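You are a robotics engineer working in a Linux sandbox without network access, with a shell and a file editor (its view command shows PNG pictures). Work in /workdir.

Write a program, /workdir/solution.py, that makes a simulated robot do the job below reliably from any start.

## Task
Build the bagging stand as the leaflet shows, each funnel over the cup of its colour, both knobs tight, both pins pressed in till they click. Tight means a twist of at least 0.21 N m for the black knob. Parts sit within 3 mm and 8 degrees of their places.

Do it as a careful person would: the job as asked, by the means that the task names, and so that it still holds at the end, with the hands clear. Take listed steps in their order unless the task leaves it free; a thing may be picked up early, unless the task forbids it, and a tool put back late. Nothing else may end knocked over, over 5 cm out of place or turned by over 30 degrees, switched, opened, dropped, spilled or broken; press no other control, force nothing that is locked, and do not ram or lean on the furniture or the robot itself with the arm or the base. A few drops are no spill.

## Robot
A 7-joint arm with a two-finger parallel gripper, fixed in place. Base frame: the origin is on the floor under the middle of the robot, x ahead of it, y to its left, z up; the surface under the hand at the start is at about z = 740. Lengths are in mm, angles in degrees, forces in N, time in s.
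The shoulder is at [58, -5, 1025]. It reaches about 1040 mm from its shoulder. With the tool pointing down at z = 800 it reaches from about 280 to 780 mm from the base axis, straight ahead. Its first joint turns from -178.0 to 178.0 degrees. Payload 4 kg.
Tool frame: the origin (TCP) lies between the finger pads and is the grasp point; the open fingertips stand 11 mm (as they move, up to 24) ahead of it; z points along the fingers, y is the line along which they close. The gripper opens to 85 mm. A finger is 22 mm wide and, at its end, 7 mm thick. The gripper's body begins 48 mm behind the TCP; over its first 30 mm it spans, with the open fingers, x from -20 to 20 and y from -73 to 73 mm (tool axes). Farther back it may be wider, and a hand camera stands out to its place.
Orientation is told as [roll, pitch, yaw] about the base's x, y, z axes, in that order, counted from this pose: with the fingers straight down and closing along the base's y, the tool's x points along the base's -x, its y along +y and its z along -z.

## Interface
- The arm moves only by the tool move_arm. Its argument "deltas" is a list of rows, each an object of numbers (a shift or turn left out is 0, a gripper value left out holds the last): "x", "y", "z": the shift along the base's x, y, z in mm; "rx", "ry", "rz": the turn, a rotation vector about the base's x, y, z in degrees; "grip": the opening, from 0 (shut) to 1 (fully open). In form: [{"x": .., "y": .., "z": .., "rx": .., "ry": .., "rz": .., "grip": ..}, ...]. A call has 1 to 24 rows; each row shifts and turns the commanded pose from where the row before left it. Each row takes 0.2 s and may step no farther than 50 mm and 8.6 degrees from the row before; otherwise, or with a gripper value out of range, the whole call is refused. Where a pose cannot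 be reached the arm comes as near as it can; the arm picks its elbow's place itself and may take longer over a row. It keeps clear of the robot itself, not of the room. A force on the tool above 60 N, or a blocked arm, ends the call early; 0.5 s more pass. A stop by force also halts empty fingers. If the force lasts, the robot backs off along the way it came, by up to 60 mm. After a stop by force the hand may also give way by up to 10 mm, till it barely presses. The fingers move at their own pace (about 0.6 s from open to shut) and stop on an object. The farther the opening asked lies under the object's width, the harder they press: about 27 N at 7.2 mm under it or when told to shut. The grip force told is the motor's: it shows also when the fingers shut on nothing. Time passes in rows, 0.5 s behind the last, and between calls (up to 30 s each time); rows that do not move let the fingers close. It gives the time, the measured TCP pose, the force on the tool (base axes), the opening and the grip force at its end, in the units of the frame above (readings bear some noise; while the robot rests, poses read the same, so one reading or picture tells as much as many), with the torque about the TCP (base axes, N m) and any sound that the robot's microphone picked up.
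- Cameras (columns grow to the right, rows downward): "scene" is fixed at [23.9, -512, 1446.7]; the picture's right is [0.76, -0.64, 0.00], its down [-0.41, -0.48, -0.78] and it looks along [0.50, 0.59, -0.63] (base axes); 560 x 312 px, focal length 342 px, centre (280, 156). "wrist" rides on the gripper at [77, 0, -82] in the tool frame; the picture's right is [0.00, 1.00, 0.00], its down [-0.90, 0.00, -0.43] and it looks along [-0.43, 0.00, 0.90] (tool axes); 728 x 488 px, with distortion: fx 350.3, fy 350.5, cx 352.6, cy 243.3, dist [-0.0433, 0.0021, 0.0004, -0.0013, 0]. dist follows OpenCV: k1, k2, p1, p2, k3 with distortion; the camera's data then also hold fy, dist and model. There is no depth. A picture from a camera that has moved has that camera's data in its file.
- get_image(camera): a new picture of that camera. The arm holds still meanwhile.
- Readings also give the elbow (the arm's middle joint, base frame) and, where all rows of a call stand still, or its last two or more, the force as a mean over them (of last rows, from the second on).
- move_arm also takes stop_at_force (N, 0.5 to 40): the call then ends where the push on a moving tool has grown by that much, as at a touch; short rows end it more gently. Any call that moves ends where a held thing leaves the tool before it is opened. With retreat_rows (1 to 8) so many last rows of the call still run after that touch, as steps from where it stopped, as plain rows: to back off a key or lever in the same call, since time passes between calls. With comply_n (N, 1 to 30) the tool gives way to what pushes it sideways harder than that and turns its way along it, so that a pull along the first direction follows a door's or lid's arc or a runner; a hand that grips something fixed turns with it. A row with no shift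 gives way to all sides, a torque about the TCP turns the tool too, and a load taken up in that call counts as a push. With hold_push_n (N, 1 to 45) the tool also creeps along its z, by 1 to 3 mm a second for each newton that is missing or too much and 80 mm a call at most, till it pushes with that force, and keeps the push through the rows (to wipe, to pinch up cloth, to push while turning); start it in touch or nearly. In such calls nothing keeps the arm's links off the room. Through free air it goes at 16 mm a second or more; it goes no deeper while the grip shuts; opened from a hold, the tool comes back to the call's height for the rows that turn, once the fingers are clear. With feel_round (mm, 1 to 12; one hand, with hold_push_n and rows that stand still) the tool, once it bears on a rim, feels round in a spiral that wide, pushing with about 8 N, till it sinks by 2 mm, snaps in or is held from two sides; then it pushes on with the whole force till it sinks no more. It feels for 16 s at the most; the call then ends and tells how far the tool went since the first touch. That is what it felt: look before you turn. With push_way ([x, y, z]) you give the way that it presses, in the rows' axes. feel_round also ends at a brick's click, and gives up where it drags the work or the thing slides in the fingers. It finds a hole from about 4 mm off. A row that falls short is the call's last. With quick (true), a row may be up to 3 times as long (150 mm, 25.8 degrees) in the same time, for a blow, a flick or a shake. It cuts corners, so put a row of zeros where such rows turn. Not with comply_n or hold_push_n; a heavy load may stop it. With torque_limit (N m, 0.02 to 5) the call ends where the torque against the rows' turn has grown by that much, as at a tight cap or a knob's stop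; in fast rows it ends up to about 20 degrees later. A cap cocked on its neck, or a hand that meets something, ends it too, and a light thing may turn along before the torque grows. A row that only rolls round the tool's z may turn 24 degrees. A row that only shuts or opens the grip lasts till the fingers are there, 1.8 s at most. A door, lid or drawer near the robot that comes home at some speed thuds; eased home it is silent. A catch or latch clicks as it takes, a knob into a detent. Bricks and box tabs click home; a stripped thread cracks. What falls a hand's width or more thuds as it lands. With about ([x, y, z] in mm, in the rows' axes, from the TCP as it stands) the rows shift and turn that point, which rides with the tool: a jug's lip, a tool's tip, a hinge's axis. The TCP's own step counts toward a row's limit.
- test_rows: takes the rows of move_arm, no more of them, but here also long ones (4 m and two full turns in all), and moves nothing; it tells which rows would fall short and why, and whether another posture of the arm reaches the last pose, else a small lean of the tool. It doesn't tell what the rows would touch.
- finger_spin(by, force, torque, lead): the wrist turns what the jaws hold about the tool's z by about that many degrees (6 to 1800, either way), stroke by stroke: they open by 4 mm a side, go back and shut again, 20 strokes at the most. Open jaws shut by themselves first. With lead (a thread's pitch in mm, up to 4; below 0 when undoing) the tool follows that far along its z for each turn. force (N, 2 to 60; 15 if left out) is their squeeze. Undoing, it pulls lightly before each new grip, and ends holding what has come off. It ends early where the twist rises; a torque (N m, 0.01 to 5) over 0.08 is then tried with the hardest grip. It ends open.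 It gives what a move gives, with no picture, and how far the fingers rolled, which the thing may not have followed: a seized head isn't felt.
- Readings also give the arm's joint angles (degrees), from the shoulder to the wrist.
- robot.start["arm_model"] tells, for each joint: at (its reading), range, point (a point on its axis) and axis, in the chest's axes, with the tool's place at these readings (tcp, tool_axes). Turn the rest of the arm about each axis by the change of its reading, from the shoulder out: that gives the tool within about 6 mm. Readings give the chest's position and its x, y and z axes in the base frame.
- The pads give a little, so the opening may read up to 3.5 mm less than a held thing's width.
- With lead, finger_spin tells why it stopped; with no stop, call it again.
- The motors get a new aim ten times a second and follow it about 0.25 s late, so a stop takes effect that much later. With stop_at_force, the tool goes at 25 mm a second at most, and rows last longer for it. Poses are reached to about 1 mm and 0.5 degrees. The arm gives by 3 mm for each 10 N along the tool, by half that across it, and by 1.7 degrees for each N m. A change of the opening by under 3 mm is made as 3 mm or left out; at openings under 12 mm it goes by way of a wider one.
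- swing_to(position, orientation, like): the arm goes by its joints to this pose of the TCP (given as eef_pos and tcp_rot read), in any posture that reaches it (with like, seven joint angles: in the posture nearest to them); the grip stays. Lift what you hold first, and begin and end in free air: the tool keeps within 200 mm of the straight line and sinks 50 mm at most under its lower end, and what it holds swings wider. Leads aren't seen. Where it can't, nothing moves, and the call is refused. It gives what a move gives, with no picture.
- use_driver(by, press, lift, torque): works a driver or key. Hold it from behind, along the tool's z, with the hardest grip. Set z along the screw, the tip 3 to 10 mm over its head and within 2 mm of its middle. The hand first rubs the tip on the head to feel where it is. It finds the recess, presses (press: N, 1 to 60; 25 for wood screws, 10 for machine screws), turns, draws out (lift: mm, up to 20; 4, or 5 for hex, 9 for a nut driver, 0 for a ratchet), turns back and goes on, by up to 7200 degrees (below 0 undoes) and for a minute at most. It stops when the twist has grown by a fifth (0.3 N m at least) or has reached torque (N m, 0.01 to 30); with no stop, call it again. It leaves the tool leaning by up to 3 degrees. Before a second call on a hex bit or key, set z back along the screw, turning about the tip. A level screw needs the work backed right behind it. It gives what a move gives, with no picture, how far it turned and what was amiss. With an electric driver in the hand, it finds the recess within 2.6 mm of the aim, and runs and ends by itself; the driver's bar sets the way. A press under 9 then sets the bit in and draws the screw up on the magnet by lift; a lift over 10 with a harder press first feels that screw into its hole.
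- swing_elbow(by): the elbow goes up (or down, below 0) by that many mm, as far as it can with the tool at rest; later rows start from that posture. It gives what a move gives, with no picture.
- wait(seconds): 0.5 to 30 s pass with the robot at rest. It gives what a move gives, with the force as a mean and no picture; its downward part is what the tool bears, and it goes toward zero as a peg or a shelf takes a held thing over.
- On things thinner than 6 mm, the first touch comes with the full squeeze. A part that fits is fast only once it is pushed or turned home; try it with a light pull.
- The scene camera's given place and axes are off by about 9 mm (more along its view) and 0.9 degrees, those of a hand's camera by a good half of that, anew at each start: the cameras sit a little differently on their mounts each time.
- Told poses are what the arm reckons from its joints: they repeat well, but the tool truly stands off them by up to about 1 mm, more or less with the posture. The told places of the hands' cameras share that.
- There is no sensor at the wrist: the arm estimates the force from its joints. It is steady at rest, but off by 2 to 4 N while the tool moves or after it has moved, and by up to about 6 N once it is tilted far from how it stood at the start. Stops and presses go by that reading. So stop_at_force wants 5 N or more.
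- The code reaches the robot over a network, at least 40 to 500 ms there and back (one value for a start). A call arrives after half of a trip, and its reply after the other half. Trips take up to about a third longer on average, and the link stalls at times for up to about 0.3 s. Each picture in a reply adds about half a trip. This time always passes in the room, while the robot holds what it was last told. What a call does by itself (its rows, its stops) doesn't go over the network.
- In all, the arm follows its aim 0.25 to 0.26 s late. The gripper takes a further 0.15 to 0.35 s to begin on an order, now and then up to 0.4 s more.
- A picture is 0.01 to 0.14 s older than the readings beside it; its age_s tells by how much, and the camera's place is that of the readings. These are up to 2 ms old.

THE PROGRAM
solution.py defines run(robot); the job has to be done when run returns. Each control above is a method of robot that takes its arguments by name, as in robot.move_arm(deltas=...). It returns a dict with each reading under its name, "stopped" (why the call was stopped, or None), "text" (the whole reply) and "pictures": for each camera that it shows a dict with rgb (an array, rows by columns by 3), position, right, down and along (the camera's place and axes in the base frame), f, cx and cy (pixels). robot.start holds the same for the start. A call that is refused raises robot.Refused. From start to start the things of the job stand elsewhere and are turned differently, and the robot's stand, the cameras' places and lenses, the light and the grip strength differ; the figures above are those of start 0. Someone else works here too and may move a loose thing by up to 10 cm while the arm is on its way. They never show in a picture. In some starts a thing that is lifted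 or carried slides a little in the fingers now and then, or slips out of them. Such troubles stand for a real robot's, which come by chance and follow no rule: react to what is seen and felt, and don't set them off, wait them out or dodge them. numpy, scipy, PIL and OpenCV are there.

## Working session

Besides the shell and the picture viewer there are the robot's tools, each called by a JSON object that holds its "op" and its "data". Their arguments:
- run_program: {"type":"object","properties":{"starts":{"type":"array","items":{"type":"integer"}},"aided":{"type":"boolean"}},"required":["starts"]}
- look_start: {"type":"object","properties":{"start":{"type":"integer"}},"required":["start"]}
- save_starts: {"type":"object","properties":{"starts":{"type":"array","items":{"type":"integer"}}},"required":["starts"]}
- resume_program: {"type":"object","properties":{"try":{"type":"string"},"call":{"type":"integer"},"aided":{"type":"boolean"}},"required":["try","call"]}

Start 0 reads:
time_s: 0.0
eef_pos: [468.9, -274.4, 1004.3]
tcp_rot: [0.0, 0.0, 0.0]
wrist_force: [0.0, 0.0, 0.0]
ft_torque: [0.0, 0.0, 0.0]
grip_width: 85.2
finger_force: 0.0
joint angles: [-16.7, 28.1, 28.0, 79.8, -13.2, 75.3, -134.7]
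elbow: [250.1, -63.3, 1395.1]
chest position: [0.1, 0.2, 1024.9]
chest axes: [[1.0, 0.0004, 0.0], [-0.0004, 1.0, 0.0], [0.0, 0.0, 1.0]]
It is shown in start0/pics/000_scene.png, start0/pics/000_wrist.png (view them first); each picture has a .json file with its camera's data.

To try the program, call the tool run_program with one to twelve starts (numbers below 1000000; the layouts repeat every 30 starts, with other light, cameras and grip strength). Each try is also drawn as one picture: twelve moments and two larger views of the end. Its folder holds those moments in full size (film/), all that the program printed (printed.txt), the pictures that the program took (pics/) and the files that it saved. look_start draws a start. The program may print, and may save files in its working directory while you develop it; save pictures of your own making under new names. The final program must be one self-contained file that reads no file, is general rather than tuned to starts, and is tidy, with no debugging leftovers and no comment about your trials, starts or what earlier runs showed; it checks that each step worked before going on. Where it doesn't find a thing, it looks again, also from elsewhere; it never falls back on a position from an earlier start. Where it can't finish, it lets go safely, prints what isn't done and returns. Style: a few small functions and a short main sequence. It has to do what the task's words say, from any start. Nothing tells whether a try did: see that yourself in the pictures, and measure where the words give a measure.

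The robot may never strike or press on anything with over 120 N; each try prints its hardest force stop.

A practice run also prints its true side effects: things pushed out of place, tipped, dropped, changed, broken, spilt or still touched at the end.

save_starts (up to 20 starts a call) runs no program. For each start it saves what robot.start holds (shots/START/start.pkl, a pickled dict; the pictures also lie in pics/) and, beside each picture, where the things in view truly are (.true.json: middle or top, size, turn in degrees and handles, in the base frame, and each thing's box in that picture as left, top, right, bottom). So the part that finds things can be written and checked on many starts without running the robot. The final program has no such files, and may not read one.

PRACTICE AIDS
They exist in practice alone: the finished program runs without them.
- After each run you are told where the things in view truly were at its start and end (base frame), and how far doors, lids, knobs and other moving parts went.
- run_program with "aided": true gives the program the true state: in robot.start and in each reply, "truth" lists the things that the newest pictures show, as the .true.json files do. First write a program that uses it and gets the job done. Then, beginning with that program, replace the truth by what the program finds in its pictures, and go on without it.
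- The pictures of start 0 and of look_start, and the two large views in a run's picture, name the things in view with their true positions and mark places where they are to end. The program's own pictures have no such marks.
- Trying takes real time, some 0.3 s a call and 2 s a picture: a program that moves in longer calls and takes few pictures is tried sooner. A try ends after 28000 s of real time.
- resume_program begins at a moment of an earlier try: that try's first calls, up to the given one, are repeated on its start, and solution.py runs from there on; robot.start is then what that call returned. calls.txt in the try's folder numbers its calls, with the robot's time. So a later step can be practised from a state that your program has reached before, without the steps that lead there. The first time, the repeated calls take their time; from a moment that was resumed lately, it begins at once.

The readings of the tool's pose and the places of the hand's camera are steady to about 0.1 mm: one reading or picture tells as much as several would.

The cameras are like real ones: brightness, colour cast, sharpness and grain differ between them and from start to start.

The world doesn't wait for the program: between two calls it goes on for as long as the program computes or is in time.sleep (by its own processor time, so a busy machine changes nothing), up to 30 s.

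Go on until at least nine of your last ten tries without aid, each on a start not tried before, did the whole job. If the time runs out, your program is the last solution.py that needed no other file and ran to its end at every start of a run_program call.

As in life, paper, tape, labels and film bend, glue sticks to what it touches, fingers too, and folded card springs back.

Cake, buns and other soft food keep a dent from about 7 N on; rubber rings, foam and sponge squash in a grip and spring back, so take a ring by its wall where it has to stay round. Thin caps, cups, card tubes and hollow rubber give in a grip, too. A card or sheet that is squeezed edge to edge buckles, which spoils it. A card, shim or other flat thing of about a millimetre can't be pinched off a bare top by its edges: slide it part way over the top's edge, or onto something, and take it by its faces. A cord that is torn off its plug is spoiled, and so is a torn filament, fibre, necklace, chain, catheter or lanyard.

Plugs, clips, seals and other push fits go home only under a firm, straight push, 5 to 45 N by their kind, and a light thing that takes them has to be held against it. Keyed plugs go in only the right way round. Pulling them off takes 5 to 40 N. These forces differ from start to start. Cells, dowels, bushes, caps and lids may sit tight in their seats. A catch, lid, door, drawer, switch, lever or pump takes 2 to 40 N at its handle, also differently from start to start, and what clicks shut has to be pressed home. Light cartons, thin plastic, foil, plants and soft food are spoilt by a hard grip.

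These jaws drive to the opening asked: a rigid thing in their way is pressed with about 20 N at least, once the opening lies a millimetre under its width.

```bash
cd /workdir; ls -laR . | head -50; cat start0/pics/*.json; nproc; free -g; python3 -c "import cv2, scipy, numpy; print(cv2.__version__, scipy.__version__, numpy.__version__)"
```

```text
.:
total 16
drwxr-xr-x  4 agent agent 4096 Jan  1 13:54 .
drwxr-xr-x 22 root  root  4096 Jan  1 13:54 ..
drwxr-xr-x  2 agent agent 4096 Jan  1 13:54 pics
drwxr-xr-x  3 agent agent 4096 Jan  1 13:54 start0

./pics:
total 8
drwxr-xr-x 2 agent agent 4096 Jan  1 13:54 .
drwxr-xr-x 4 agent agent 4096 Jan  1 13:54 ..

./start0:
total 12
drwxr-xr-x 3 agent agent 4096 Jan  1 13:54 .
drwxr-xr-x 4 agent agent 4096 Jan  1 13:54 ..
drwxr-xr-x 2 agent agent 4096 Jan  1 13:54 pics

./start0/pics:
total 764
drwxr-xr-x 2 agent agent   4096 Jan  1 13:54 .
drwxr-xr-x 3 agent agent   4096 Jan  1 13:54 ..
-rw-r--r-- 1 agent agent    196 Jan  1  1970 000_scene.json
-rw-r--r-- 1 agent agent 337218 Jan  1  1970 000_scene.png
-rw-r--r-- 1 agent agent    275 Jan  1  1970 000_wrist.json
-rw-r--r-- 1 agent agent 425618 Jan  1  1970 000_wrist.png
{"position": [23.9, -512.0, 1446.7], "right": [0.7644, -0.6447, 0.0], "down": [-0.4053, -0.4805, -0.7777], "along": [0.5014, 0.5945, -0.6286], "f": 342.2, "cx": 280.0, "cy": 156.0, "age_s": 0.082}{"position": [391.7, -276.0, 1085.3], "right": [-0.0001, 1.0, -0.0004], "down": [0.9031, 0.0004, 0.4293], "along": [0.4293, -0.0003, -0.9031], "f": 350.3, "cx": 352.6, "cy": 243.3, "fy": 350.5, "dist": [-0.0433, 0.0021, 0.0004, -0.0013, 0], "model": "radial", "age_s": 0.084}2
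               total        used        free      shared  buff/cache   available
Mem:               3           0           3           0           0           3
Swap:              0           0           0
4.12.0 1.16.1 2.3.5
```

View /workdir/start0/pics/000_scene.png

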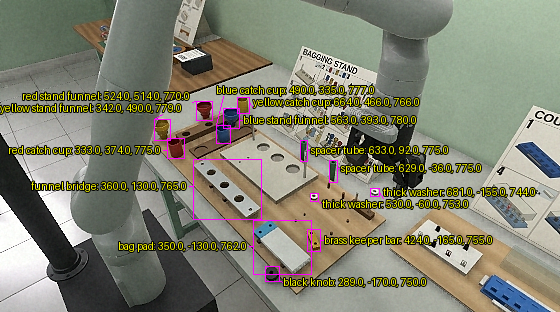

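View /workdir/start0/pics/000_wrist.png

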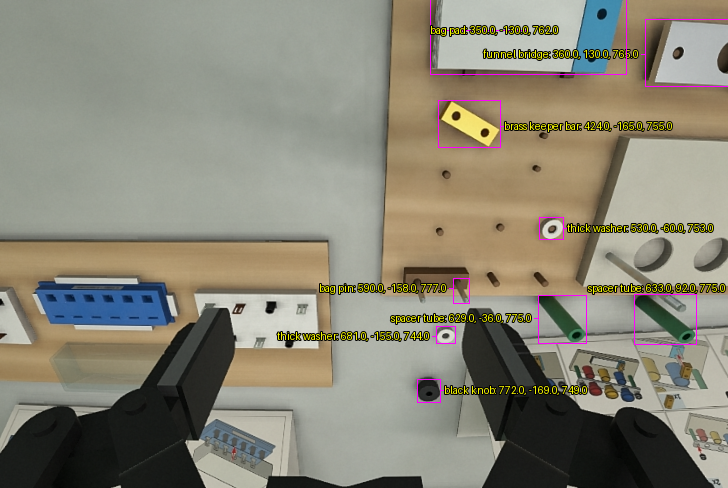

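{"op": "save_starts", "data": {"starts": [0,1,2,3,4,5,6,7,8,9,10,11,12,13,14,15,16,17,18,19]}}

```text
shots/0: start.pkl, pics/000_scene.true.json, pics/000_wrist.true.json
shots/1: start.pkl, pics/000_scene.true.json, pics/000_wrist.true.json
shots/2: start.pkl, pics/000_scene.true.json, pics/000_wrist.true.json
shots/3: start.pkl, pics/000_scene.true.json, pics/000_wrist.true.json
shots/4: start.pkl, pics/000_scene.true.json, pics/000_wrist.true.json
shots/5: start.pkl, pics/000_scene.true.json, pics/000_wrist.true.json
shots/6: start.pkl, pics/000_scene.true.json, pics/000_wrist.true.json
shots/7: start.pkl, pics/000_scene.true.json, pics/000_wrist.true.json
shots/8: start.pkl, pics/000_scene.true.json, pics/000_wrist.true.json
shots/9: start.pkl, pics/000_scene.true.json, pics/000_wrist.true.json
shots/10: start.pkl, pics/000_scene.true.json, pics/000_wrist.true.json
shots/11: start.pkl, pics/000_scene.true.json, pics/000_wrist.true.json
shots/12: start.pkl, pics/000_scene.true.json, pics/000_wrist.true.json
shots/13: start.pkl, pics/000_scene.true.json, pics/000_wrist.true.json
shots/14: start.pkl, pics/000_scene.true.json, pics/000_wrist.true.json
shots/15: start.pkl, pics/000_scene.true.json, pics/000_wrist.true.json
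shots/16: start.pkl, pics/000_scene.true.json, pics/000_wrist.true.json
shots/17: start.pkl, pics/000_scene.true.json, pics/000_wrist.true.json
shots/18: start.pkl, pics/000_scene.true.json, pics/000_wrist.true.json
shots/19: start.pkl, pics/000_scene.true.json, pics/000_wrist.true.json
```

{"op": "look_start", "data": {"start": 1}}

```text
time_s: 0.0
eef_pos: [478.6, 257.4, 1021.7]
tcp_rot: [0.0, 0.1, 0.1]
wrist_force: [0.0, 0.0, 0.0]
ft_torque: [0.0, 0.0, 0.0]
grip_width: 85.2
finger_force: 0.0
joint angles: [15.8, 28.5, -25.9, 76.3, 12.3, 77.9, 138.6]
elbow: [253.1, 47.8, 1396.0]
chest position: [0.1, 0.1, 1024.9]
chest axes: [[1.0, 0.0004, 0.0], [-0.0004, 1.0, 0.0], [0.0, 0.0, 1.0]]
pictures: runs/002_start1/pics/000_scene.png, runs/002_start1/pics/000_wrist.png
```

```bash
cd /workdir; ls -R shots/0 runs; cat shots/0/pics/000_scene.true.json; echo; cat shots/0/pics/000_wrist.true.json; python3 -c "
import pickle
d=pickle.load(open('shots/0/start.pkl','rb'))
for k,v in d.items():
    if k!='pictures': print(k, repr(v))
for c,p in d['pictures'].items():
    print(c,{k:(v if k!='rgb' else v.shape) for k,v in p.items()})
"
```

```text
runs:
002_start1

runs/002_start1:
pics

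runs/002_start1/pics:
000_scene.json
000_scene.png
000_wrist.json
000_wrist.png

shots/0:
pics
start.pkl

shots/0/pics:
000_scene.json
000_scene.png
000_scene.true.json
000_wrist.json
000_wrist.png
000_wrist.true.json
{"time_s": 0.0, "things": [{"name": "funnel bridge", "centre": [360.0, 130.0, 765.0], "size": [276.0, 48.0, 8.0], "yaw": -90.0, "tilt": 0, "foot_top_z": [761.0, 769.0], "box": [193, 159, 261, 219]}, {"name": "blue catch cup", "centre": [490.0, 335.0, 777.0], "size": [41.0, 41.0, 52.0], "yaw": -90.0, "tilt": 0, "foot_top_z": [751.0, 803.0], "box": [216, 125, 230, 143]}, {"name": "blue stand funnel", "centre": [563.0, 393.0, 780.0], "size": [56.0, 56.0, 60.0], "yaw": -172.0, "tilt": 5, "foot_top_z": [747.0, 812.0], "box": [223, 108, 239, 128]}, {"name": "yellow catch cup", "centre": [664.0, 466.0, 766.0], "size": [41.0, 41.0, 52.0], "yaw": 96.0, "tilt": 0, "foot_top_z": [740.0, 792.0], "box": [237, 97, 249, 113]}, {"name": "yellow stand funnel", "centre": [342.0, 490.0, 779.0], "size": [56.0, 56.0, 60.0], "yaw": -107.0, "tilt": 0, "foot_top_z": [749.0, 809.0], "box": [154, 119, 170, 140]}, {"name": "red catch cup", "centre": [333.0, 374.0, 775.0], "size": [41.0, 41.0, 52.0], "yaw": -36.0, "tilt": 0, "foot_top_z": [749.0, 801.0], "box": [167, 138, 184, 158]}, {"name": "red stand funnel", "centre": [524.0, 514.0, 770.0], "size": [56.0, 56.0, 60.0], "yaw": 106.0, "tilt": 0, "foot_top_z": [740.0, 800.0], "box": [196, 101, 212, 120]}, {"name": "spacer tube", "centre": [629.0, -36.0, 775.0], "size": [18.0, 18.0, 70.0], "yaw": -55.0, "tilt": 0, "foot_top_z": [740.0, 810.0], "box": [329, 160, 337, 182]}, {"name": "thick washer", "centre": [530.0, -60.0, 753.0], "size": [22.0, 22.0, 8.0], "yaw": -90.0, "tilt": 0, "foot_top_z": [749.0, 757.0], "box": [310, 193, 318, 201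]}, {"name": "spacer tube", "centre": [633.0, 92.0, 775.0], "size": [18.0, 18.0, 70.0], "yaw": -81.0, "tilt": 0, "foot_top_z": [740.0, 810.0], "box": [300, 140, 307, 161]}, {"name": "thick washer", "centre": [681.0, -155.0, 744.0], "size": [22.0, 22.0, 8.0], "yaw": 74.0, "tilt": 0, "foot_top_z": [740.0, 748.0], "box": [370, 188, 379, 196]}, {"name": "bag pad", "centre": [350.0, -130.0, 762.0], "size": [150.0, 56.0, 11.0], "yaw": -90.0, "tilt": 0, "foot_top_z": [757.0, 768.0], "box": [253, 220, 311, 274]}, {"name": "brass keeper bar", "centre": [424.0, -165.0, 755.0], "size": [18.0, 54.0, 12.0], "yaw": -27.0, "tilt": 0, "foot_top_z": [749.0, 761.0], "box": [307, 229, 320, 251]}, {"name": "black knob", "centre": [772.0, -169.0, 749.0], "size": [30.0, 30.0, 18.0], "yaw": 175.0, "tilt": 0, "foot_top_z": [740.0, 758.0]}, {"name": "black knob", "centre": [289.0, -170.0, 750.0], "size": [30.0, 30.0, 18.0], "yaw": -117.0, "tilt": 10, "foot_top_z": [738.0, 763.0], "box": [265, 266, 279, 281]}, {"name": "bag pin", "centre": [590.0, -158.0, 777.0], "size": [6.0, 6.0, 52.0], "yaw": -90.0, "tilt": 0, "foot_top_z": [751.0, 803.0]}]}
{"time_s": 0.0, "things": [{"name": "funnel bridge", "centre": [360.0, 130.0, 765.0], "size": [276.0, 48.0, 8.0], "yaw": -90.0, "tilt": 0, "foot_top_z": [761.0, 769.0], "box": [645, 19, 735, 86]}, {"name": "blue catch cup", "centre": [490.0, 335.0, 777.0], "size": [41.0, 41.0, 52.0], "yaw": -90.0, "tilt": 0, "foot_top_z": [751.0, 803.0]}, {"name": "blue stand funnel", "centre": [563.0, 393.0, 780.0], "size": [56.0, 56.0, 60.0], "yaw": -172.0, "tilt": 5, "foot_top_z": [747.0, 812.0]}, {"name": "yellow catch cup", "centre": [664.0, 466.0, 766.0], "size": [41.0, 41.0, 52.0], "yaw": 96.0, "tilt": 0, "foot_top_z": [740.0, 792.0]}, {"name": "yellow stand funnel",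 "centre": [342.0, 490.0, 779.0], "size": [56.0, 56.0, 60.0], "yaw": -107.0, "tilt": 0, "foot_top_z": [749.0, 809.0]}, {"name": "red catch cup", "centre": [333.0, 374.0, 775.0], "size": [41.0, 41.0, 52.0], "yaw": -36.0, "tilt": 0, "foot_top_z": [749.0, 801.0]}, {"name": "red stand funnel", "centre": [524.0, 514.0, 770.0], "size": [56.0, 56.0, 60.0], "yaw": 106.0, "tilt": 0, "foot_top_z": [740.0, 800.0]}, {"name": "spacer tube", "centre": [629.0, -36.0, 775.0], "size": [18.0, 18.0, 70.0], "yaw": -55.0, "tilt": 0, "foot_top_z": [740.0, 810.0], "box": [538, 295, 586, 343]}, {"name": "thick washer", "centre": [530.0, -60.0, 753.0], "size": [22.0, 22.0, 8.0], "yaw": -90.0, "tilt": 0, "foot_top_z": [749.0, 757.0], "box": [539, 217, 563, 239]}, {"name": "spacer tube", "centre": [633.0, 92.0, 775.0], "size": [18.0, 18.0, 70.0], "yaw": -81.0, "tilt": 0, "foot_top_z": [740.0, 810.0], "box": [634, 294, 696, 344]}, {"name": "thick washer", "centre": [681.0, -155.0, 744.0], "size": [22.0, 22.0, 8.0], "yaw": 74.0, "tilt": 0, "foot_top_z": [740.0, 748.0], "box": [436, 326, 455, 343]}, {"name": "bag pad", "centre": [350.0, -130.0, 762.0], "size": [150.0, 56.0, 11.0], "yaw": -90.0, "tilt": 0, "foot_top_z": [757.0, 768.0], "box": [430, -9, 626, 74]}, {"name": "brass keeper bar", "centre": [424.0, -165.0, 755.0], "size": [18.0, 54.0, 12.0], "yaw": -27.0, "tilt": 0, "foot_top_z": [749.0, 761.0], "box": [438, 100, 500, 147]}, {"name": "black knob", "centre": [772.0, -169.0, 749.0], "size": [30.0, 30.0, 18.0], "yaw": 175.0, "tilt": 0, "foot_top_z": [740.0, 758.0], "box": [417, 379, 440, 402]}, {"name": "black knob", "centre": [289.0, -170.0, 750.0], "size": [30.0, 30.0, 18.0], "yaw": -117.0, "tilt": 10, "foot_top_z": [738.0, 763.0]}, {"name": "bag pin", "centre": [590.0, -158.0, 777.0], "size":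 [6.0, 6.0, 52.0], "yaw": -90.0, "tilt": 0, "foot_top_z": [751.0, 803.0], "box": [453, 278, 469, 303]}]}stopped None
text 'time_s: 0.0\neef_pos: [468.9, -274.4, 1004.3]\ntcp_rot: [0.0, 0.0, 0.0]\nwrist_force: [0.0, 0.0, 0.0]\nft_torque: [0.0, 0.0, 0.0]\ngrip_width: 85.2\nfinger_force: 0.0\njoint angles: [-16.7, 28.1, 28.0, 79.8, -13.2, 75.3, -134.7]\nelbow: [250.1, -63.3, 1395.1]\nchest position: [0.1, 0.2, 1024.9]\nchest axes: [[1.0, 0.0004, 0.0], [-0.0004, 1.0, 0.0], [0.0, 0.0, 1.0]]'
time_s 0.0
eef_pos [468.9, -274.4, 1004.3]
tcp_rot [0.0, 0.0, 0.0]
wrist_force [0.0, 0.0, 0.0]
ft_torque [0.0, 0.0, 0.0]
grip_width 85.2
finger_force 0.0
joint angles [-16.7, 28.1, 28.0, 79.8, -13.2, 75.3, -134.7]
elbow [250.1, -63.3, 1395.1]
chest position [0.1, 0.2, 1024.9]
chest axes [[1.0, 0.0004, 0.0], [-0.0004, 1.0, 0.0], [0.0, 0.0, 1.0]]
arm_model {'at': [-16.71, 28.07, 28.02, 79.84, -13.22, 75.34, -134.72], 'range': [[-175.0, 175.0], [-126.0, 126.0], [-175.0, 175.0], [2.0, 145.0], [-175.0, 175.0], [-117.0, 117.0], [-175.0, 175.0]], 'point': [[60.0, 0.0, -128.4], [58.5, -5.1, 0.0], [151.4, -39.7, 185.6], [250.4, -63.5, 369.9], [396.5, -202.1, 315.7], [468.7, -274.8, 288.9], [468.9, -274.6, 121.4]], 'axis': [[0.0, 0.0, 1.0], [0.2875, 0.9578, 0.0], [-0.4506, 0.1353, -0.8824], [0.6508, 0.7264, -0.221], [-0.681, 0.6872, 0.2531], [0.7103, 0.7039, 0.0003], [-0.0001, -0.0003, 1.0]], 'slides': [False, False, False, False, False, False, False], 'tcp': [468.9, -274.6, -20.6], 'tool_axes': [[-1.0, -0.0004, -0.0001], [-0.0004, 1.0, 0.0003], [0.0001, 0.0003, -1.0]]}
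scene {'position': array([  23.9, -512. , 1446.7]), 'right': array([ 0.7644, -0.6447,  0.    ]), 'down': array([-0.4053, -0.4805, -0.7777]), 'along': array([ 0.5014,  0.5945, -0.6286]), 'f': 342.2, 'cx': 280.0, 'cy': 156.0, 'age_s': 0.082, 'rgb': (312, 560, 3)}
wrist {'position': array([ 391.7, -276. , 1085.3]), 'right': array([-1.e-04,  1.e+00, -4.e-04]), 'down': array([9.031e-01, 4.000e-04, 4.293e-01]), 'along': array([ 4.293e-01, -3.000e-04, -9.031e-01]), 'f': 350.3, 'cx': 352.6, 'cy': 243.3, 'fy': 350.5, 'dist': array([-0.0433,  0.0021,  0.0004, -0.0013,  0.    ]), 'model': 'radial', 'age_s': 0.084, 'rgb': (488, 728, 3)}
```

View /workdir/runs/002_start1/pics/000_scene.png

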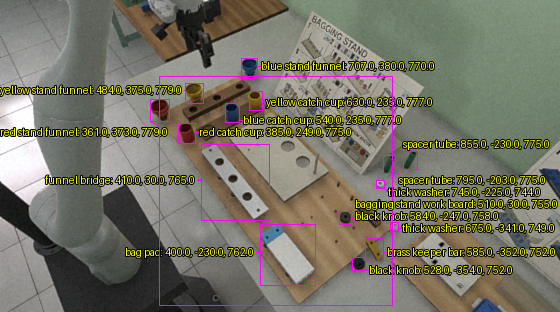

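View /workdir/runs/002_start1/pics/000_wrist.png

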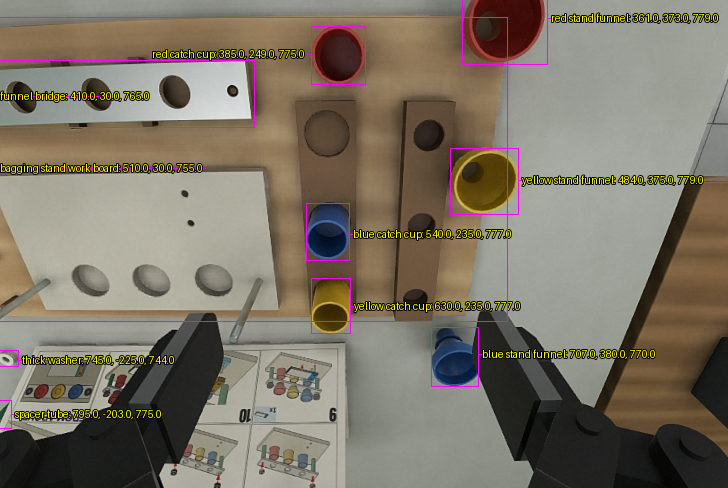

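```bash
cd /workdir; python3 -c "
import json,pickle
for s in range(20):
    d=pickle.load(open(f'shots/{s}/start.pkl','rb'))
    t=json.load(open(f'shots/{s}/pics/000_scene.true.json'))['things']
    print('==',s,d['eef_pos'],d['tcp_rot'],d['pictures']['scene']['position'],d['chest position'])
    if s<6:
      for x in t: print('  ',x['name'],x['centre'],x['size'],x['yaw'],x['tilt'],x['foot_top_z'],[ (k,v) for k,v in x.items() if k not in ('name','centre','size','yaw','tilt','foot_top_z','box')])
"
python3 -c "
import cv2,numpy as np
ims=[cv2.imread(f'/workdir/shots/{s}/pics/000_scene.png') for s in range(20)]
cv2.imwrite('/tmp/a.png',np.vstack([np.hstack(ims[i*3:i*3+3]) for i in range(4)]))
"
```

```text
== 0 [468.9, -274.4, 1004.3] [0.0, 0.0, 0.0] [  23.9 -512.  1446.7] [0.1, 0.2, 1024.9]
   funnel bridge [360.0, 130.0, 765.0] [276.0, 48.0, 8.0] -90.0 0 [761.0, 769.0] []
   blue catch cup [490.0, 335.0, 777.0] [41.0, 41.0, 52.0] -90.0 0 [751.0, 803.0] []
   blue stand funnel [563.0, 393.0, 780.0] [56.0, 56.0, 60.0] -172.0 5 [747.0, 812.0] []
   yellow catch cup [664.0, 466.0, 766.0] [41.0, 41.0, 52.0] 96.0 0 [740.0, 792.0] []
   yellow stand funnel [342.0, 490.0, 779.0] [56.0, 56.0, 60.0] -107.0 0 [749.0, 809.0] []
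   red catch cup [333.0, 374.0, 775.0] [41.0, 41.0, 52.0] -36.0 0 [749.0, 801.0] []
   red stand funnel [524.0, 514.0, 770.0] [56.0, 56.0, 60.0] 106.0 0 [740.0, 800.0] []
   spacer tube [629.0, -36.0, 775.0] [18.0, 18.0, 70.0] -55.0 0 [740.0, 810.0] []
   thick washer [530.0, -60.0, 753.0] [22.0, 22.0, 8.0] -90.0 0 [749.0, 757.0] []
   spacer tube [633.0, 92.0, 775.0] [18.0, 18.0, 70.0] -81.0 0 [740.0, 810.0] []
   thick washer [681.0, -155.0, 744.0] [22.0, 22.0, 8.0] 74.0 0 [740.0, 748.0] []
   bag pad [350.0, -130.0, 762.0] [150.0, 56.0, 11.0] -90.0 0 [757.0, 768.0] []
   brass keeper bar [424.0, -165.0, 755.0] [18.0, 54.0, 12.0] -27.0 0 [749.0, 761.0] []
   black knob [772.0, -169.0, 749.0] [30.0, 30.0, 18.0] 175.0 0 [740.0, 758.0] []
   black knob [289.0, -170.0, 750.0] [30.0, 30.0, 18.0] -117.0 10 [738.0, 763.0] []
   bag pin [590.0, -158.0, 777.0] [6.0, 6.0, 52.0] -90.0 0 [751.0, 803.0] []
== 1 [478.6, 257.4, 1021.7] [0.0, 0.1, 0.1] [ 187.4 -472.4 1596. ] [0.1, 0.1, 1024.9]
   funnel bridge [410.0, 30.0, 765.0] [276.0, 48.0, 8.0] -90.0 0 [761.0, 769.0] []
   blue catch cup [540.0, 235.0, 777.0] [41.0, 41.0, 52.0] -90.0 0 [751.0, 803.0] []
   blue stand funnel [707.0, 380.0, 770.0] [56.0, 56.0, 60.0] -32.0 0 [740.0, 800.0] []
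   yellow catch cup [630.0, 235.0, 777.0] [41.0, 41.0, 52.0] -90.0 0 [751.0, 803.0] []
   yellow stand funnel [484.0, 375.0, 779.0] [56.0, 56.0, 60.0] -51.0 0 [749.0, 809.0] []
   red catch cup [385.0, 249.0, 775.0] [41.0, 41.0, 52.0] -23.0 0 [749.0, 801.0] []
   red stand funnel [361.0, 373.0, 779.0] [56.0, 56.0, 60.0] -74.0 0 [749.0, 809.0] []
   spacer tube [795.0, -203.0, 775.0] [18.0, 18.0, 70.0] -17.0 0 [740.0, 810.0] []
   thick washer [675.0, -341.0, 749.0] [22.0, 22.0, 8.0] -65.0 34 [738.0, 761.0] []
   spacer tube [855.0, -230.0, 775.0] [18.0, 18.0, 70.0] 146.0 0 [740.0, 810.0] []
   thick washer [745.0, -225.0, 744.0] [22.0, 22.0, 8.0] -64.0 0 [740.0, 748.0] []
   bag pad [400.0, -230.0, 762.0] [150.0, 56.0, 11.0] -90.0 0 [757.0, 768.0] []
   brass keeper bar [585.0, -352.0, 752.0] [18.0, 54.0, 12.0] -8.0 13 [740.0, 765.0] []
   black knob [584.0, -247.0, 758.0] [30.0, 30.0, 18.0] -44.0 0 [749.0, 767.0] []
   black knob [528.0, -354.0, 752.0] [30.0, 30.0, 18.0] -134.0 45 [733.0, 772.0] []
   bagging stand work board [510.0, 30.0, 755.0] [740.0, 320.0, 31.0] -90.0 0 [740.0, 771.0] []
== 2 [231.7, 397.1, 1041.3] [0.0, 0.0, 0.0] [ 646.1 -327.1 1567.5] [-0.1, 0.0, 1024.8]
   funnel bridge [375.0, 276.0, 765.0] [276.0, 48.0, 8.0] -45.0 0 [761.0, 769.0] []
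   blue catch cup [322.0, 513.0, 777.0] [41.0, 41.0, 52.0] -45.0 0 [751.0, 803.0] []
   blue stand funnel [313.0, 737.0, 770.0] [56.0, 56.0, 60.0] 38.0 0 [740.0, 800.0] []
   yellow catch cup [385.0, 576.0, 777.0] [41.0, 41.0, 52.0] -45.0 0 [751.0, 803.0] []
   yellow stand funnel [168.0, 431.0, 779.0] [56.0, 56.0, 60.0] -93.0 0 [749.0, 809.0] []
   red catch cup [131.0, 577.0, 771.0] [41.0, 41.0, 52.0] 21.0 21 [737.0, 805.0] []
   red stand funnel [235.0, 618.0, 779.0] [56.0, 56.0, 60.0] -150.0 0 [749.0, 809.0] []
   spacer tube [682.0, 383.0, 761.0] [18.0, 18.0, 70.0] -101.0 69 [738.0, 784.0] []
   thick washer [711.0, 313.0, 750.0] [22.0, 22.0, 8.0] 118.0 47 [737.0, 764.0] []
   spacer tube [751.0, 151.0, 784.0] [18.0, 18.0, 70.0] -179.0 0 [749.0, 819.0] []
   thick washer [783.0, 336.0, 744.0] [22.0, 22.0, 8.0] -130.0 0 [740.0, 748.0] []
   bag pad [551.0, 85.0, 762.0] [150.0, 56.0, 11.0] -45.0 0 [757.0, 768.0] []
   brass keeper bar [614.0, 127.0, 755.0] [18.0, 54.0, 12.0] -159.0 0 [749.0, 761.0] []
   black knob [852.0, 278.0, 749.0] [30.0, 30.0, 18.0] 76.0 0 [740.0, 758.0] []
   black knob [698.0, 84.0, 758.0] [30.0, 30.0, 18.0] -23.0 0 [749.0, 767.0] []
   bag pin [741.0, 235.0, 777.0] [6.0, 6.0, 52.0] -45.0 0 [751.0, 803.0] []
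== 3 [514.2, 146.0, 1025.3] [0.0, 0.0, 0.0] [-300.8  810.9 1439.2] [0.1, 0.1, 1024.8]
   funnel bridge [339.0, 240.0, 765.0] [276.0, 48.0, 8.0] -45.0 0 [761.0, 769.0] []
   blue catch cup [190.0, 278.0, 770.0] [41.0, 41.0, 52.0] -48.0 17 [739.0, 802.0] []
   blue stand funnel [338.0, 662.0, 770.0] [56.0, 56.0, 60.0] -139.0 0 [740.0, 800.0] []
   yellow catch cup [350.0, 541.0, 777.0] [41.0, 41.0, 52.0] -45.0 0 [751.0, 803.0] []
   yellow stand funnel [123.0, 373.0, 779.0] [56.0, 56.0, 60.0] -130.0 0 [749.0, 809.0] []
   red catch cup [223.0, 414.0, 777.0] [41.0, 41.0, 52.0] -45.0 0 [751.0, 803.0] []
   red stand funnel [20.0, 523.0, 761.0] [56.0, 56.0, 60.0] 43.0 71 [714.0, 808.0] []
   spacer tube [762.0, 325.0, 775.0] [18.0, 18.0, 70.0] -114.0 0 [740.0, 810.0] []
   thick washer [665.0, 166.0, 753.0] [22.0, 22.0, 8.0] 106.0 0 [749.0, 757.0] []
   spacer tube [853.0, 275.0, 775.0] [18.0, 18.0, 70.0] -176.0 0 [740.0, 810.0] []
   thick washer [721.0, 117.0, 753.0] [22.0, 22.0, 8.0] 57.0 0 [749.0, 757.0] []
   bag pad [516.0, 50.0, 762.0] [150.0, 56.0, 11.0] -45.0 0 [757.0, 768.0] []
   brass keeper bar [636.0, 33.0, 755.0] [18.0, 54.0, 12.0] 124.0 0 [749.0, 761.0] []
   black knob [744.0, 262.0, 749.0] [30.0, 30.0, 18.0] 5.0 0 [740.0, 758.0] []
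   black knob [513.0, 163.0, 758.0] [30.0, 30.0, 18.0] 59.0 0 [749.0, 767.0] []
   bag pin [706.0, 199.0, 777.0] [6.0, 6.0, 52.0] -45.0 0 [751.0, 803.0] []
== 4 [139.0, 438.2, 1034.4] [0.0, 0.0, 0.0] [ 562.9 -313.9 1434.7] [-0.0, -0.0, 1024.7]
   funnel bridge [233.0, 346.0, 765.0] [276.0, 48.0, 8.0] -45.0 0 [761.0, 769.0] []
   blue catch cup [40.0, 485.0, 775.0] [41.0, 41.0, 52.0] 88.0 0 [749.0, 801.0] []
   blue stand funnel [207.0, 826.0, 761.0] [56.0, 56.0, 60.0] 82.0 71 [720.0, 802.0] []
   yellow catch cup [259.0, 734.0, 766.0] [41.0, 41.0, 52.0] -94.0 0 [740.0, 792.0] []
   yellow stand funnel [-22.0, 697.0, 761.0] [56.0, 56.0, 60.0] 37.0 71 [723.0, 799.0] []
   red catch cup [-30.0, 559.0, 775.0] [41.0, 41.0, 52.0] 125.0 0 [749.0, 801.0] []
   red stand funnel [106.0, 696.0, 780.0] [56.0, 56.0, 60.0] -77.0 5 [747.0, 813.0] []
   spacer tube [532.0, 409.0, 784.0] [18.0, 18.0, 70.0] 133.0 0 [749.0, 819.0] []
   thick washer [542.0, 290.0, 753.0] [22.0, 22.0, 8.0] -69.0 0 [749.0, 757.0] []
   spacer tube [650.0, 367.0, 775.0] [18.0, 18.0, 70.0] -153.0 0 [740.0, 810.0] []
   thick washer [592.0, 385.0, 744.0] [22.0, 22.0, 8.0] 7.0 0 [740.0, 748.0] []
   bag pad [410.0, 156.0, 762.0] [150.0, 56.0, 11.0] -45.0 0 [757.0, 768.0] []
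   brass keeper bar [585.0, 223.0, 755.0] [18.0, 54.0, 12.0] 59.0 0 [749.0, 761.0] []
   black knob [680.0, 284.0, 752.0] [30.0, 30.0, 18.0] -160.0 45 [731.0, 774.0] []
   black knob [576.0, 148.0, 752.0] [30.0, 30.0, 18.0] -169.0 45 [731.0, 774.0] []
   bag pin [600.0, 305.0, 777.0] [6.0, 6.0, 52.0] -45.0 0 [751.0, 803.0] []
== 5 [459.9, 15.1, 1044.5] [0.0, -0.1, -0.1] [-341.2  272.5 1567.7] [-0.1, -0.2, 1024.8]
   funnel bridge [269.0, 311.0, 765.0] [276.0, 48.0, 8.0] -45.0 0 [761.0, 769.0] []
   blue catch cup [83.0, 447.0, 775.0] [41.0, 41.0, 52.0] -76.0 0 [749.0, 801.0] []
   blue stand funnel [243.0, 730.0, 770.0] [56.0, 56.0, 60.0] 166.0 0 [740.0, 800.0] []
   yellow catch cup [279.0, 612.0, 777.0] [41.0, 41.0, 52.0] -45.0 0 [751.0, 803.0] []
   yellow stand funnel [18.0, 630.0, 761.0] [56.0, 56.0, 60.0] 140.0 71 [720.0, 803.0] []
   red catch cup [117.0, 680.0, 775.0] [41.0, 41.0, 52.0] 19.0 0 [749.0, 801.0] []
   red stand funnel [19.0, 549.0, 779.0] [56.0, 56.0, 60.0] -98.0 0 [749.0, 809.0] []
   spacer tube [634.0, 328.0, 775.0] [18.0, 18.0, 70.0] 29.0 0 [740.0, 810.0] []
   thick washer [523.0, 297.0, 753.0] [22.0, 22.0, 8.0] -45.0 0 [749.0, 757.0] []
   spacer tube [602.0, 367.0, 775.0] [18.0, 18.0, 70.0] 146.0 0 [740.0, 810.0] []
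   thick washer [663.0, 202.0, 753.0] [22.0, 22.0, 8.0] -136.0 0 [749.0, 757.0] []
   bag pad [445.0, 120.0, 762.0] [150.0, 56.0, 11.0] -45.0 0 [757.0, 768.0] []
   brass keeper bar [622.0, 146.0, 755.0] [18.0, 54.0, 12.0] -176.0 0 [749.0, 761.0] []
   black knob [574.0, 256.0, 758.0] [30.0, 30.0, 18.0] -85.0 1 [749.0, 767.0] []
   black knob [491.0, 189.0, 758.0] [30.0, 30.0, 18.0] 158.0 0 [749.0, 767.0] []
   bag pin [635.0, 270.0, 777.0] [6.0, 6.0, 52.0] -45.0 0 [751.0, 803.0] []
== 6 [328.5, 321.6, 1092.0] [0.0, 0.0, 0.0] [ 600.5 -172.5 1636.1] [0.0, 0.1, 1024.7]
== 7 [464.6, 282.1, 1039.7] [0.0, -0.2, 0.0] [-339.4  942.7 1414.7] [0.1, -0.0, 1024.8]
== 8 [459.6, -12.6, 1041.9] [0.0, 0.0, 0.0] [ -65.3  960.9 1872.3] [0.1, 0.1, 1024.9]
== 9 [434.8, -135.4, 1098.0] [-0.1, 0.0, 0.0] [-104.4  740.8 1375.4] [-0.1, -0.0, 1024.6]
== 10 [424.4, 162.3, 1081.4] [-0.1, 0.1, 0.0] [-470.9  516.5 1998.3] [-0.0, 0.1, 1025.0]
== 11 [319.2, 318.1, 1007.3] [0.0, 0.0, 0.0] [-709.7  827.5 1646. ] [0.2, -0.1, 1024.9]
== 12 [448.9, 101.8, 1035.2] [0.0, 0.0, -0.1] [-472.5  486.6 1450.2] [0.2, -0.1, 1024.9]
== 13 [323.3, 317.7, 1082.5] [-0.1, 0.0, -0.1] [ 122.1 -561.9 1398.5] [-0.0, 0.2, 1024.8]
== 14 [149.8, 414.4, 997.8] [0.0, 0.0, 0.0] [ 551.5 -437.8 1429.6] [0.1, 0.1, 1024.7]
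== 15 [289.8, 356.7, 1045.4] [0.0, 0.0, 0.0] [ 467.8 -321.2 1511.5] [0.1, 0.0, 1024.9]
== 16 [524.7, -141.9, 1027.8] [0.0, 0.0, 0.0] [-1.0000e-01  6.5580e+02  1.4795e+03] [-0.1, -0.2, 1024.9]
== 17 [484.5, -65.2, 1028.6] [0.0, 0.0, 0.1] [ -72.7 -583.5 1981.9] [0.1, -0.0, 1024.7]
== 18 [181.4, 394.6, 1095.2] [0.0, 0.0, 0.0] [-574.2  471.9 1456.1] [-0.0, 0.0, 1024.8]
== 19 [400.8, 321.7, 1090.2] [0.1, 0.0, 0.3] [-397.   426.7 1598. ] [0.2, -0.1, 1024.9]
```

View /tmp/a.png

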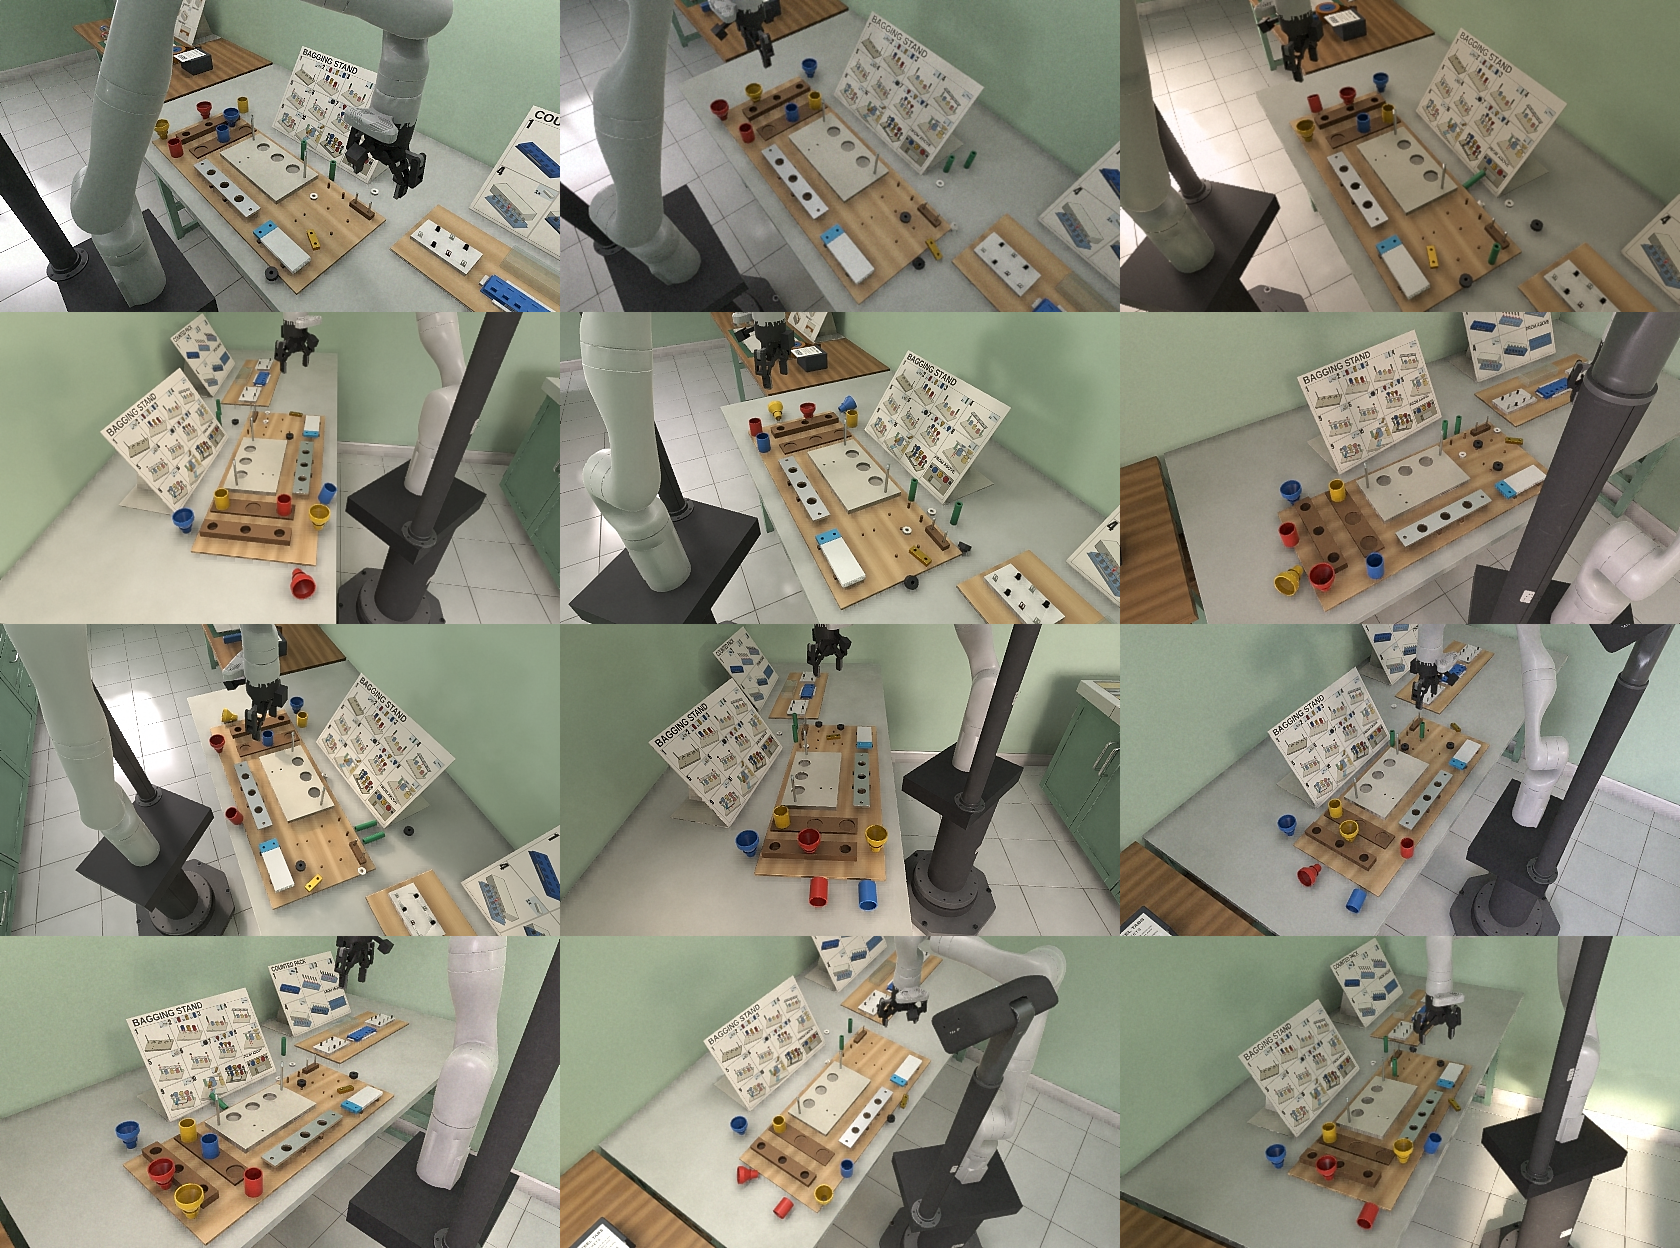

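{"op": "save_starts", "data": {"starts": [20,21,22,23,24,25,26,27,28,29,30,31,32,33,34,35,36,37,38,39]}}

```text
shots/20: start.pkl, pics/000_scene.true.json, pics/000_wrist.true.json
shots/21: start.pkl, pics/000_scene.true.json, pics/000_wrist.true.json
shots/22: start.pkl, pics/000_scene.true.json, pics/000_wrist.true.json
shots/23: start.pkl, pics/000_scene.true.json, pics/000_wrist.true.json
shots/24: start.pkl, pics/000_scene.true.json, pics/000_wrist.true.json
shots/25: start.pkl, pics/000_scene.true.json, pics/000_wrist.true.json
shots/26: start.pkl, pics/000_scene.true.json, pics/000_wrist.true.json
shots/27: start.pkl, pics/000_scene.true.json, pics/000_wrist.true.json
shots/28: start.pkl, pics/000_scene.true.json, pics/000_wrist.true.json
shots/29: start.pkl, pics/000_scene.true.json, pics/000_wrist.true.json
shots/30: start.pkl, pics/000_scene.true.json, pics/000_wrist.true.json
shots/31: start.pkl, pics/000_scene.true.json, pics/000_wrist.true.json
shots/32: start.pkl, pics/000_scene.true.json, pics/000_wrist.true.json
shots/33: start.pkl, pics/000_scene.true.json, pics/000_wrist.true.json
shots/34: start.pkl, pics/000_scene.true.json, pics/000_wrist.true.json
shots/35: start.pkl, pics/000_scene.true.json, pics/000_wrist.true.json
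shots/36: start.pkl, pics/000_scene.true.json, pics/000_wrist.true.json
shots/37: start.pkl, pics/000_scene.true.json, pics/000_wrist.true.json
shots/38: start.pkl, pics/000_scene.true.json, pics/000_wrist.true.json
shots/39: start.pkl, pics/000_scene.true.json, pics/000_wrist.true.json
```

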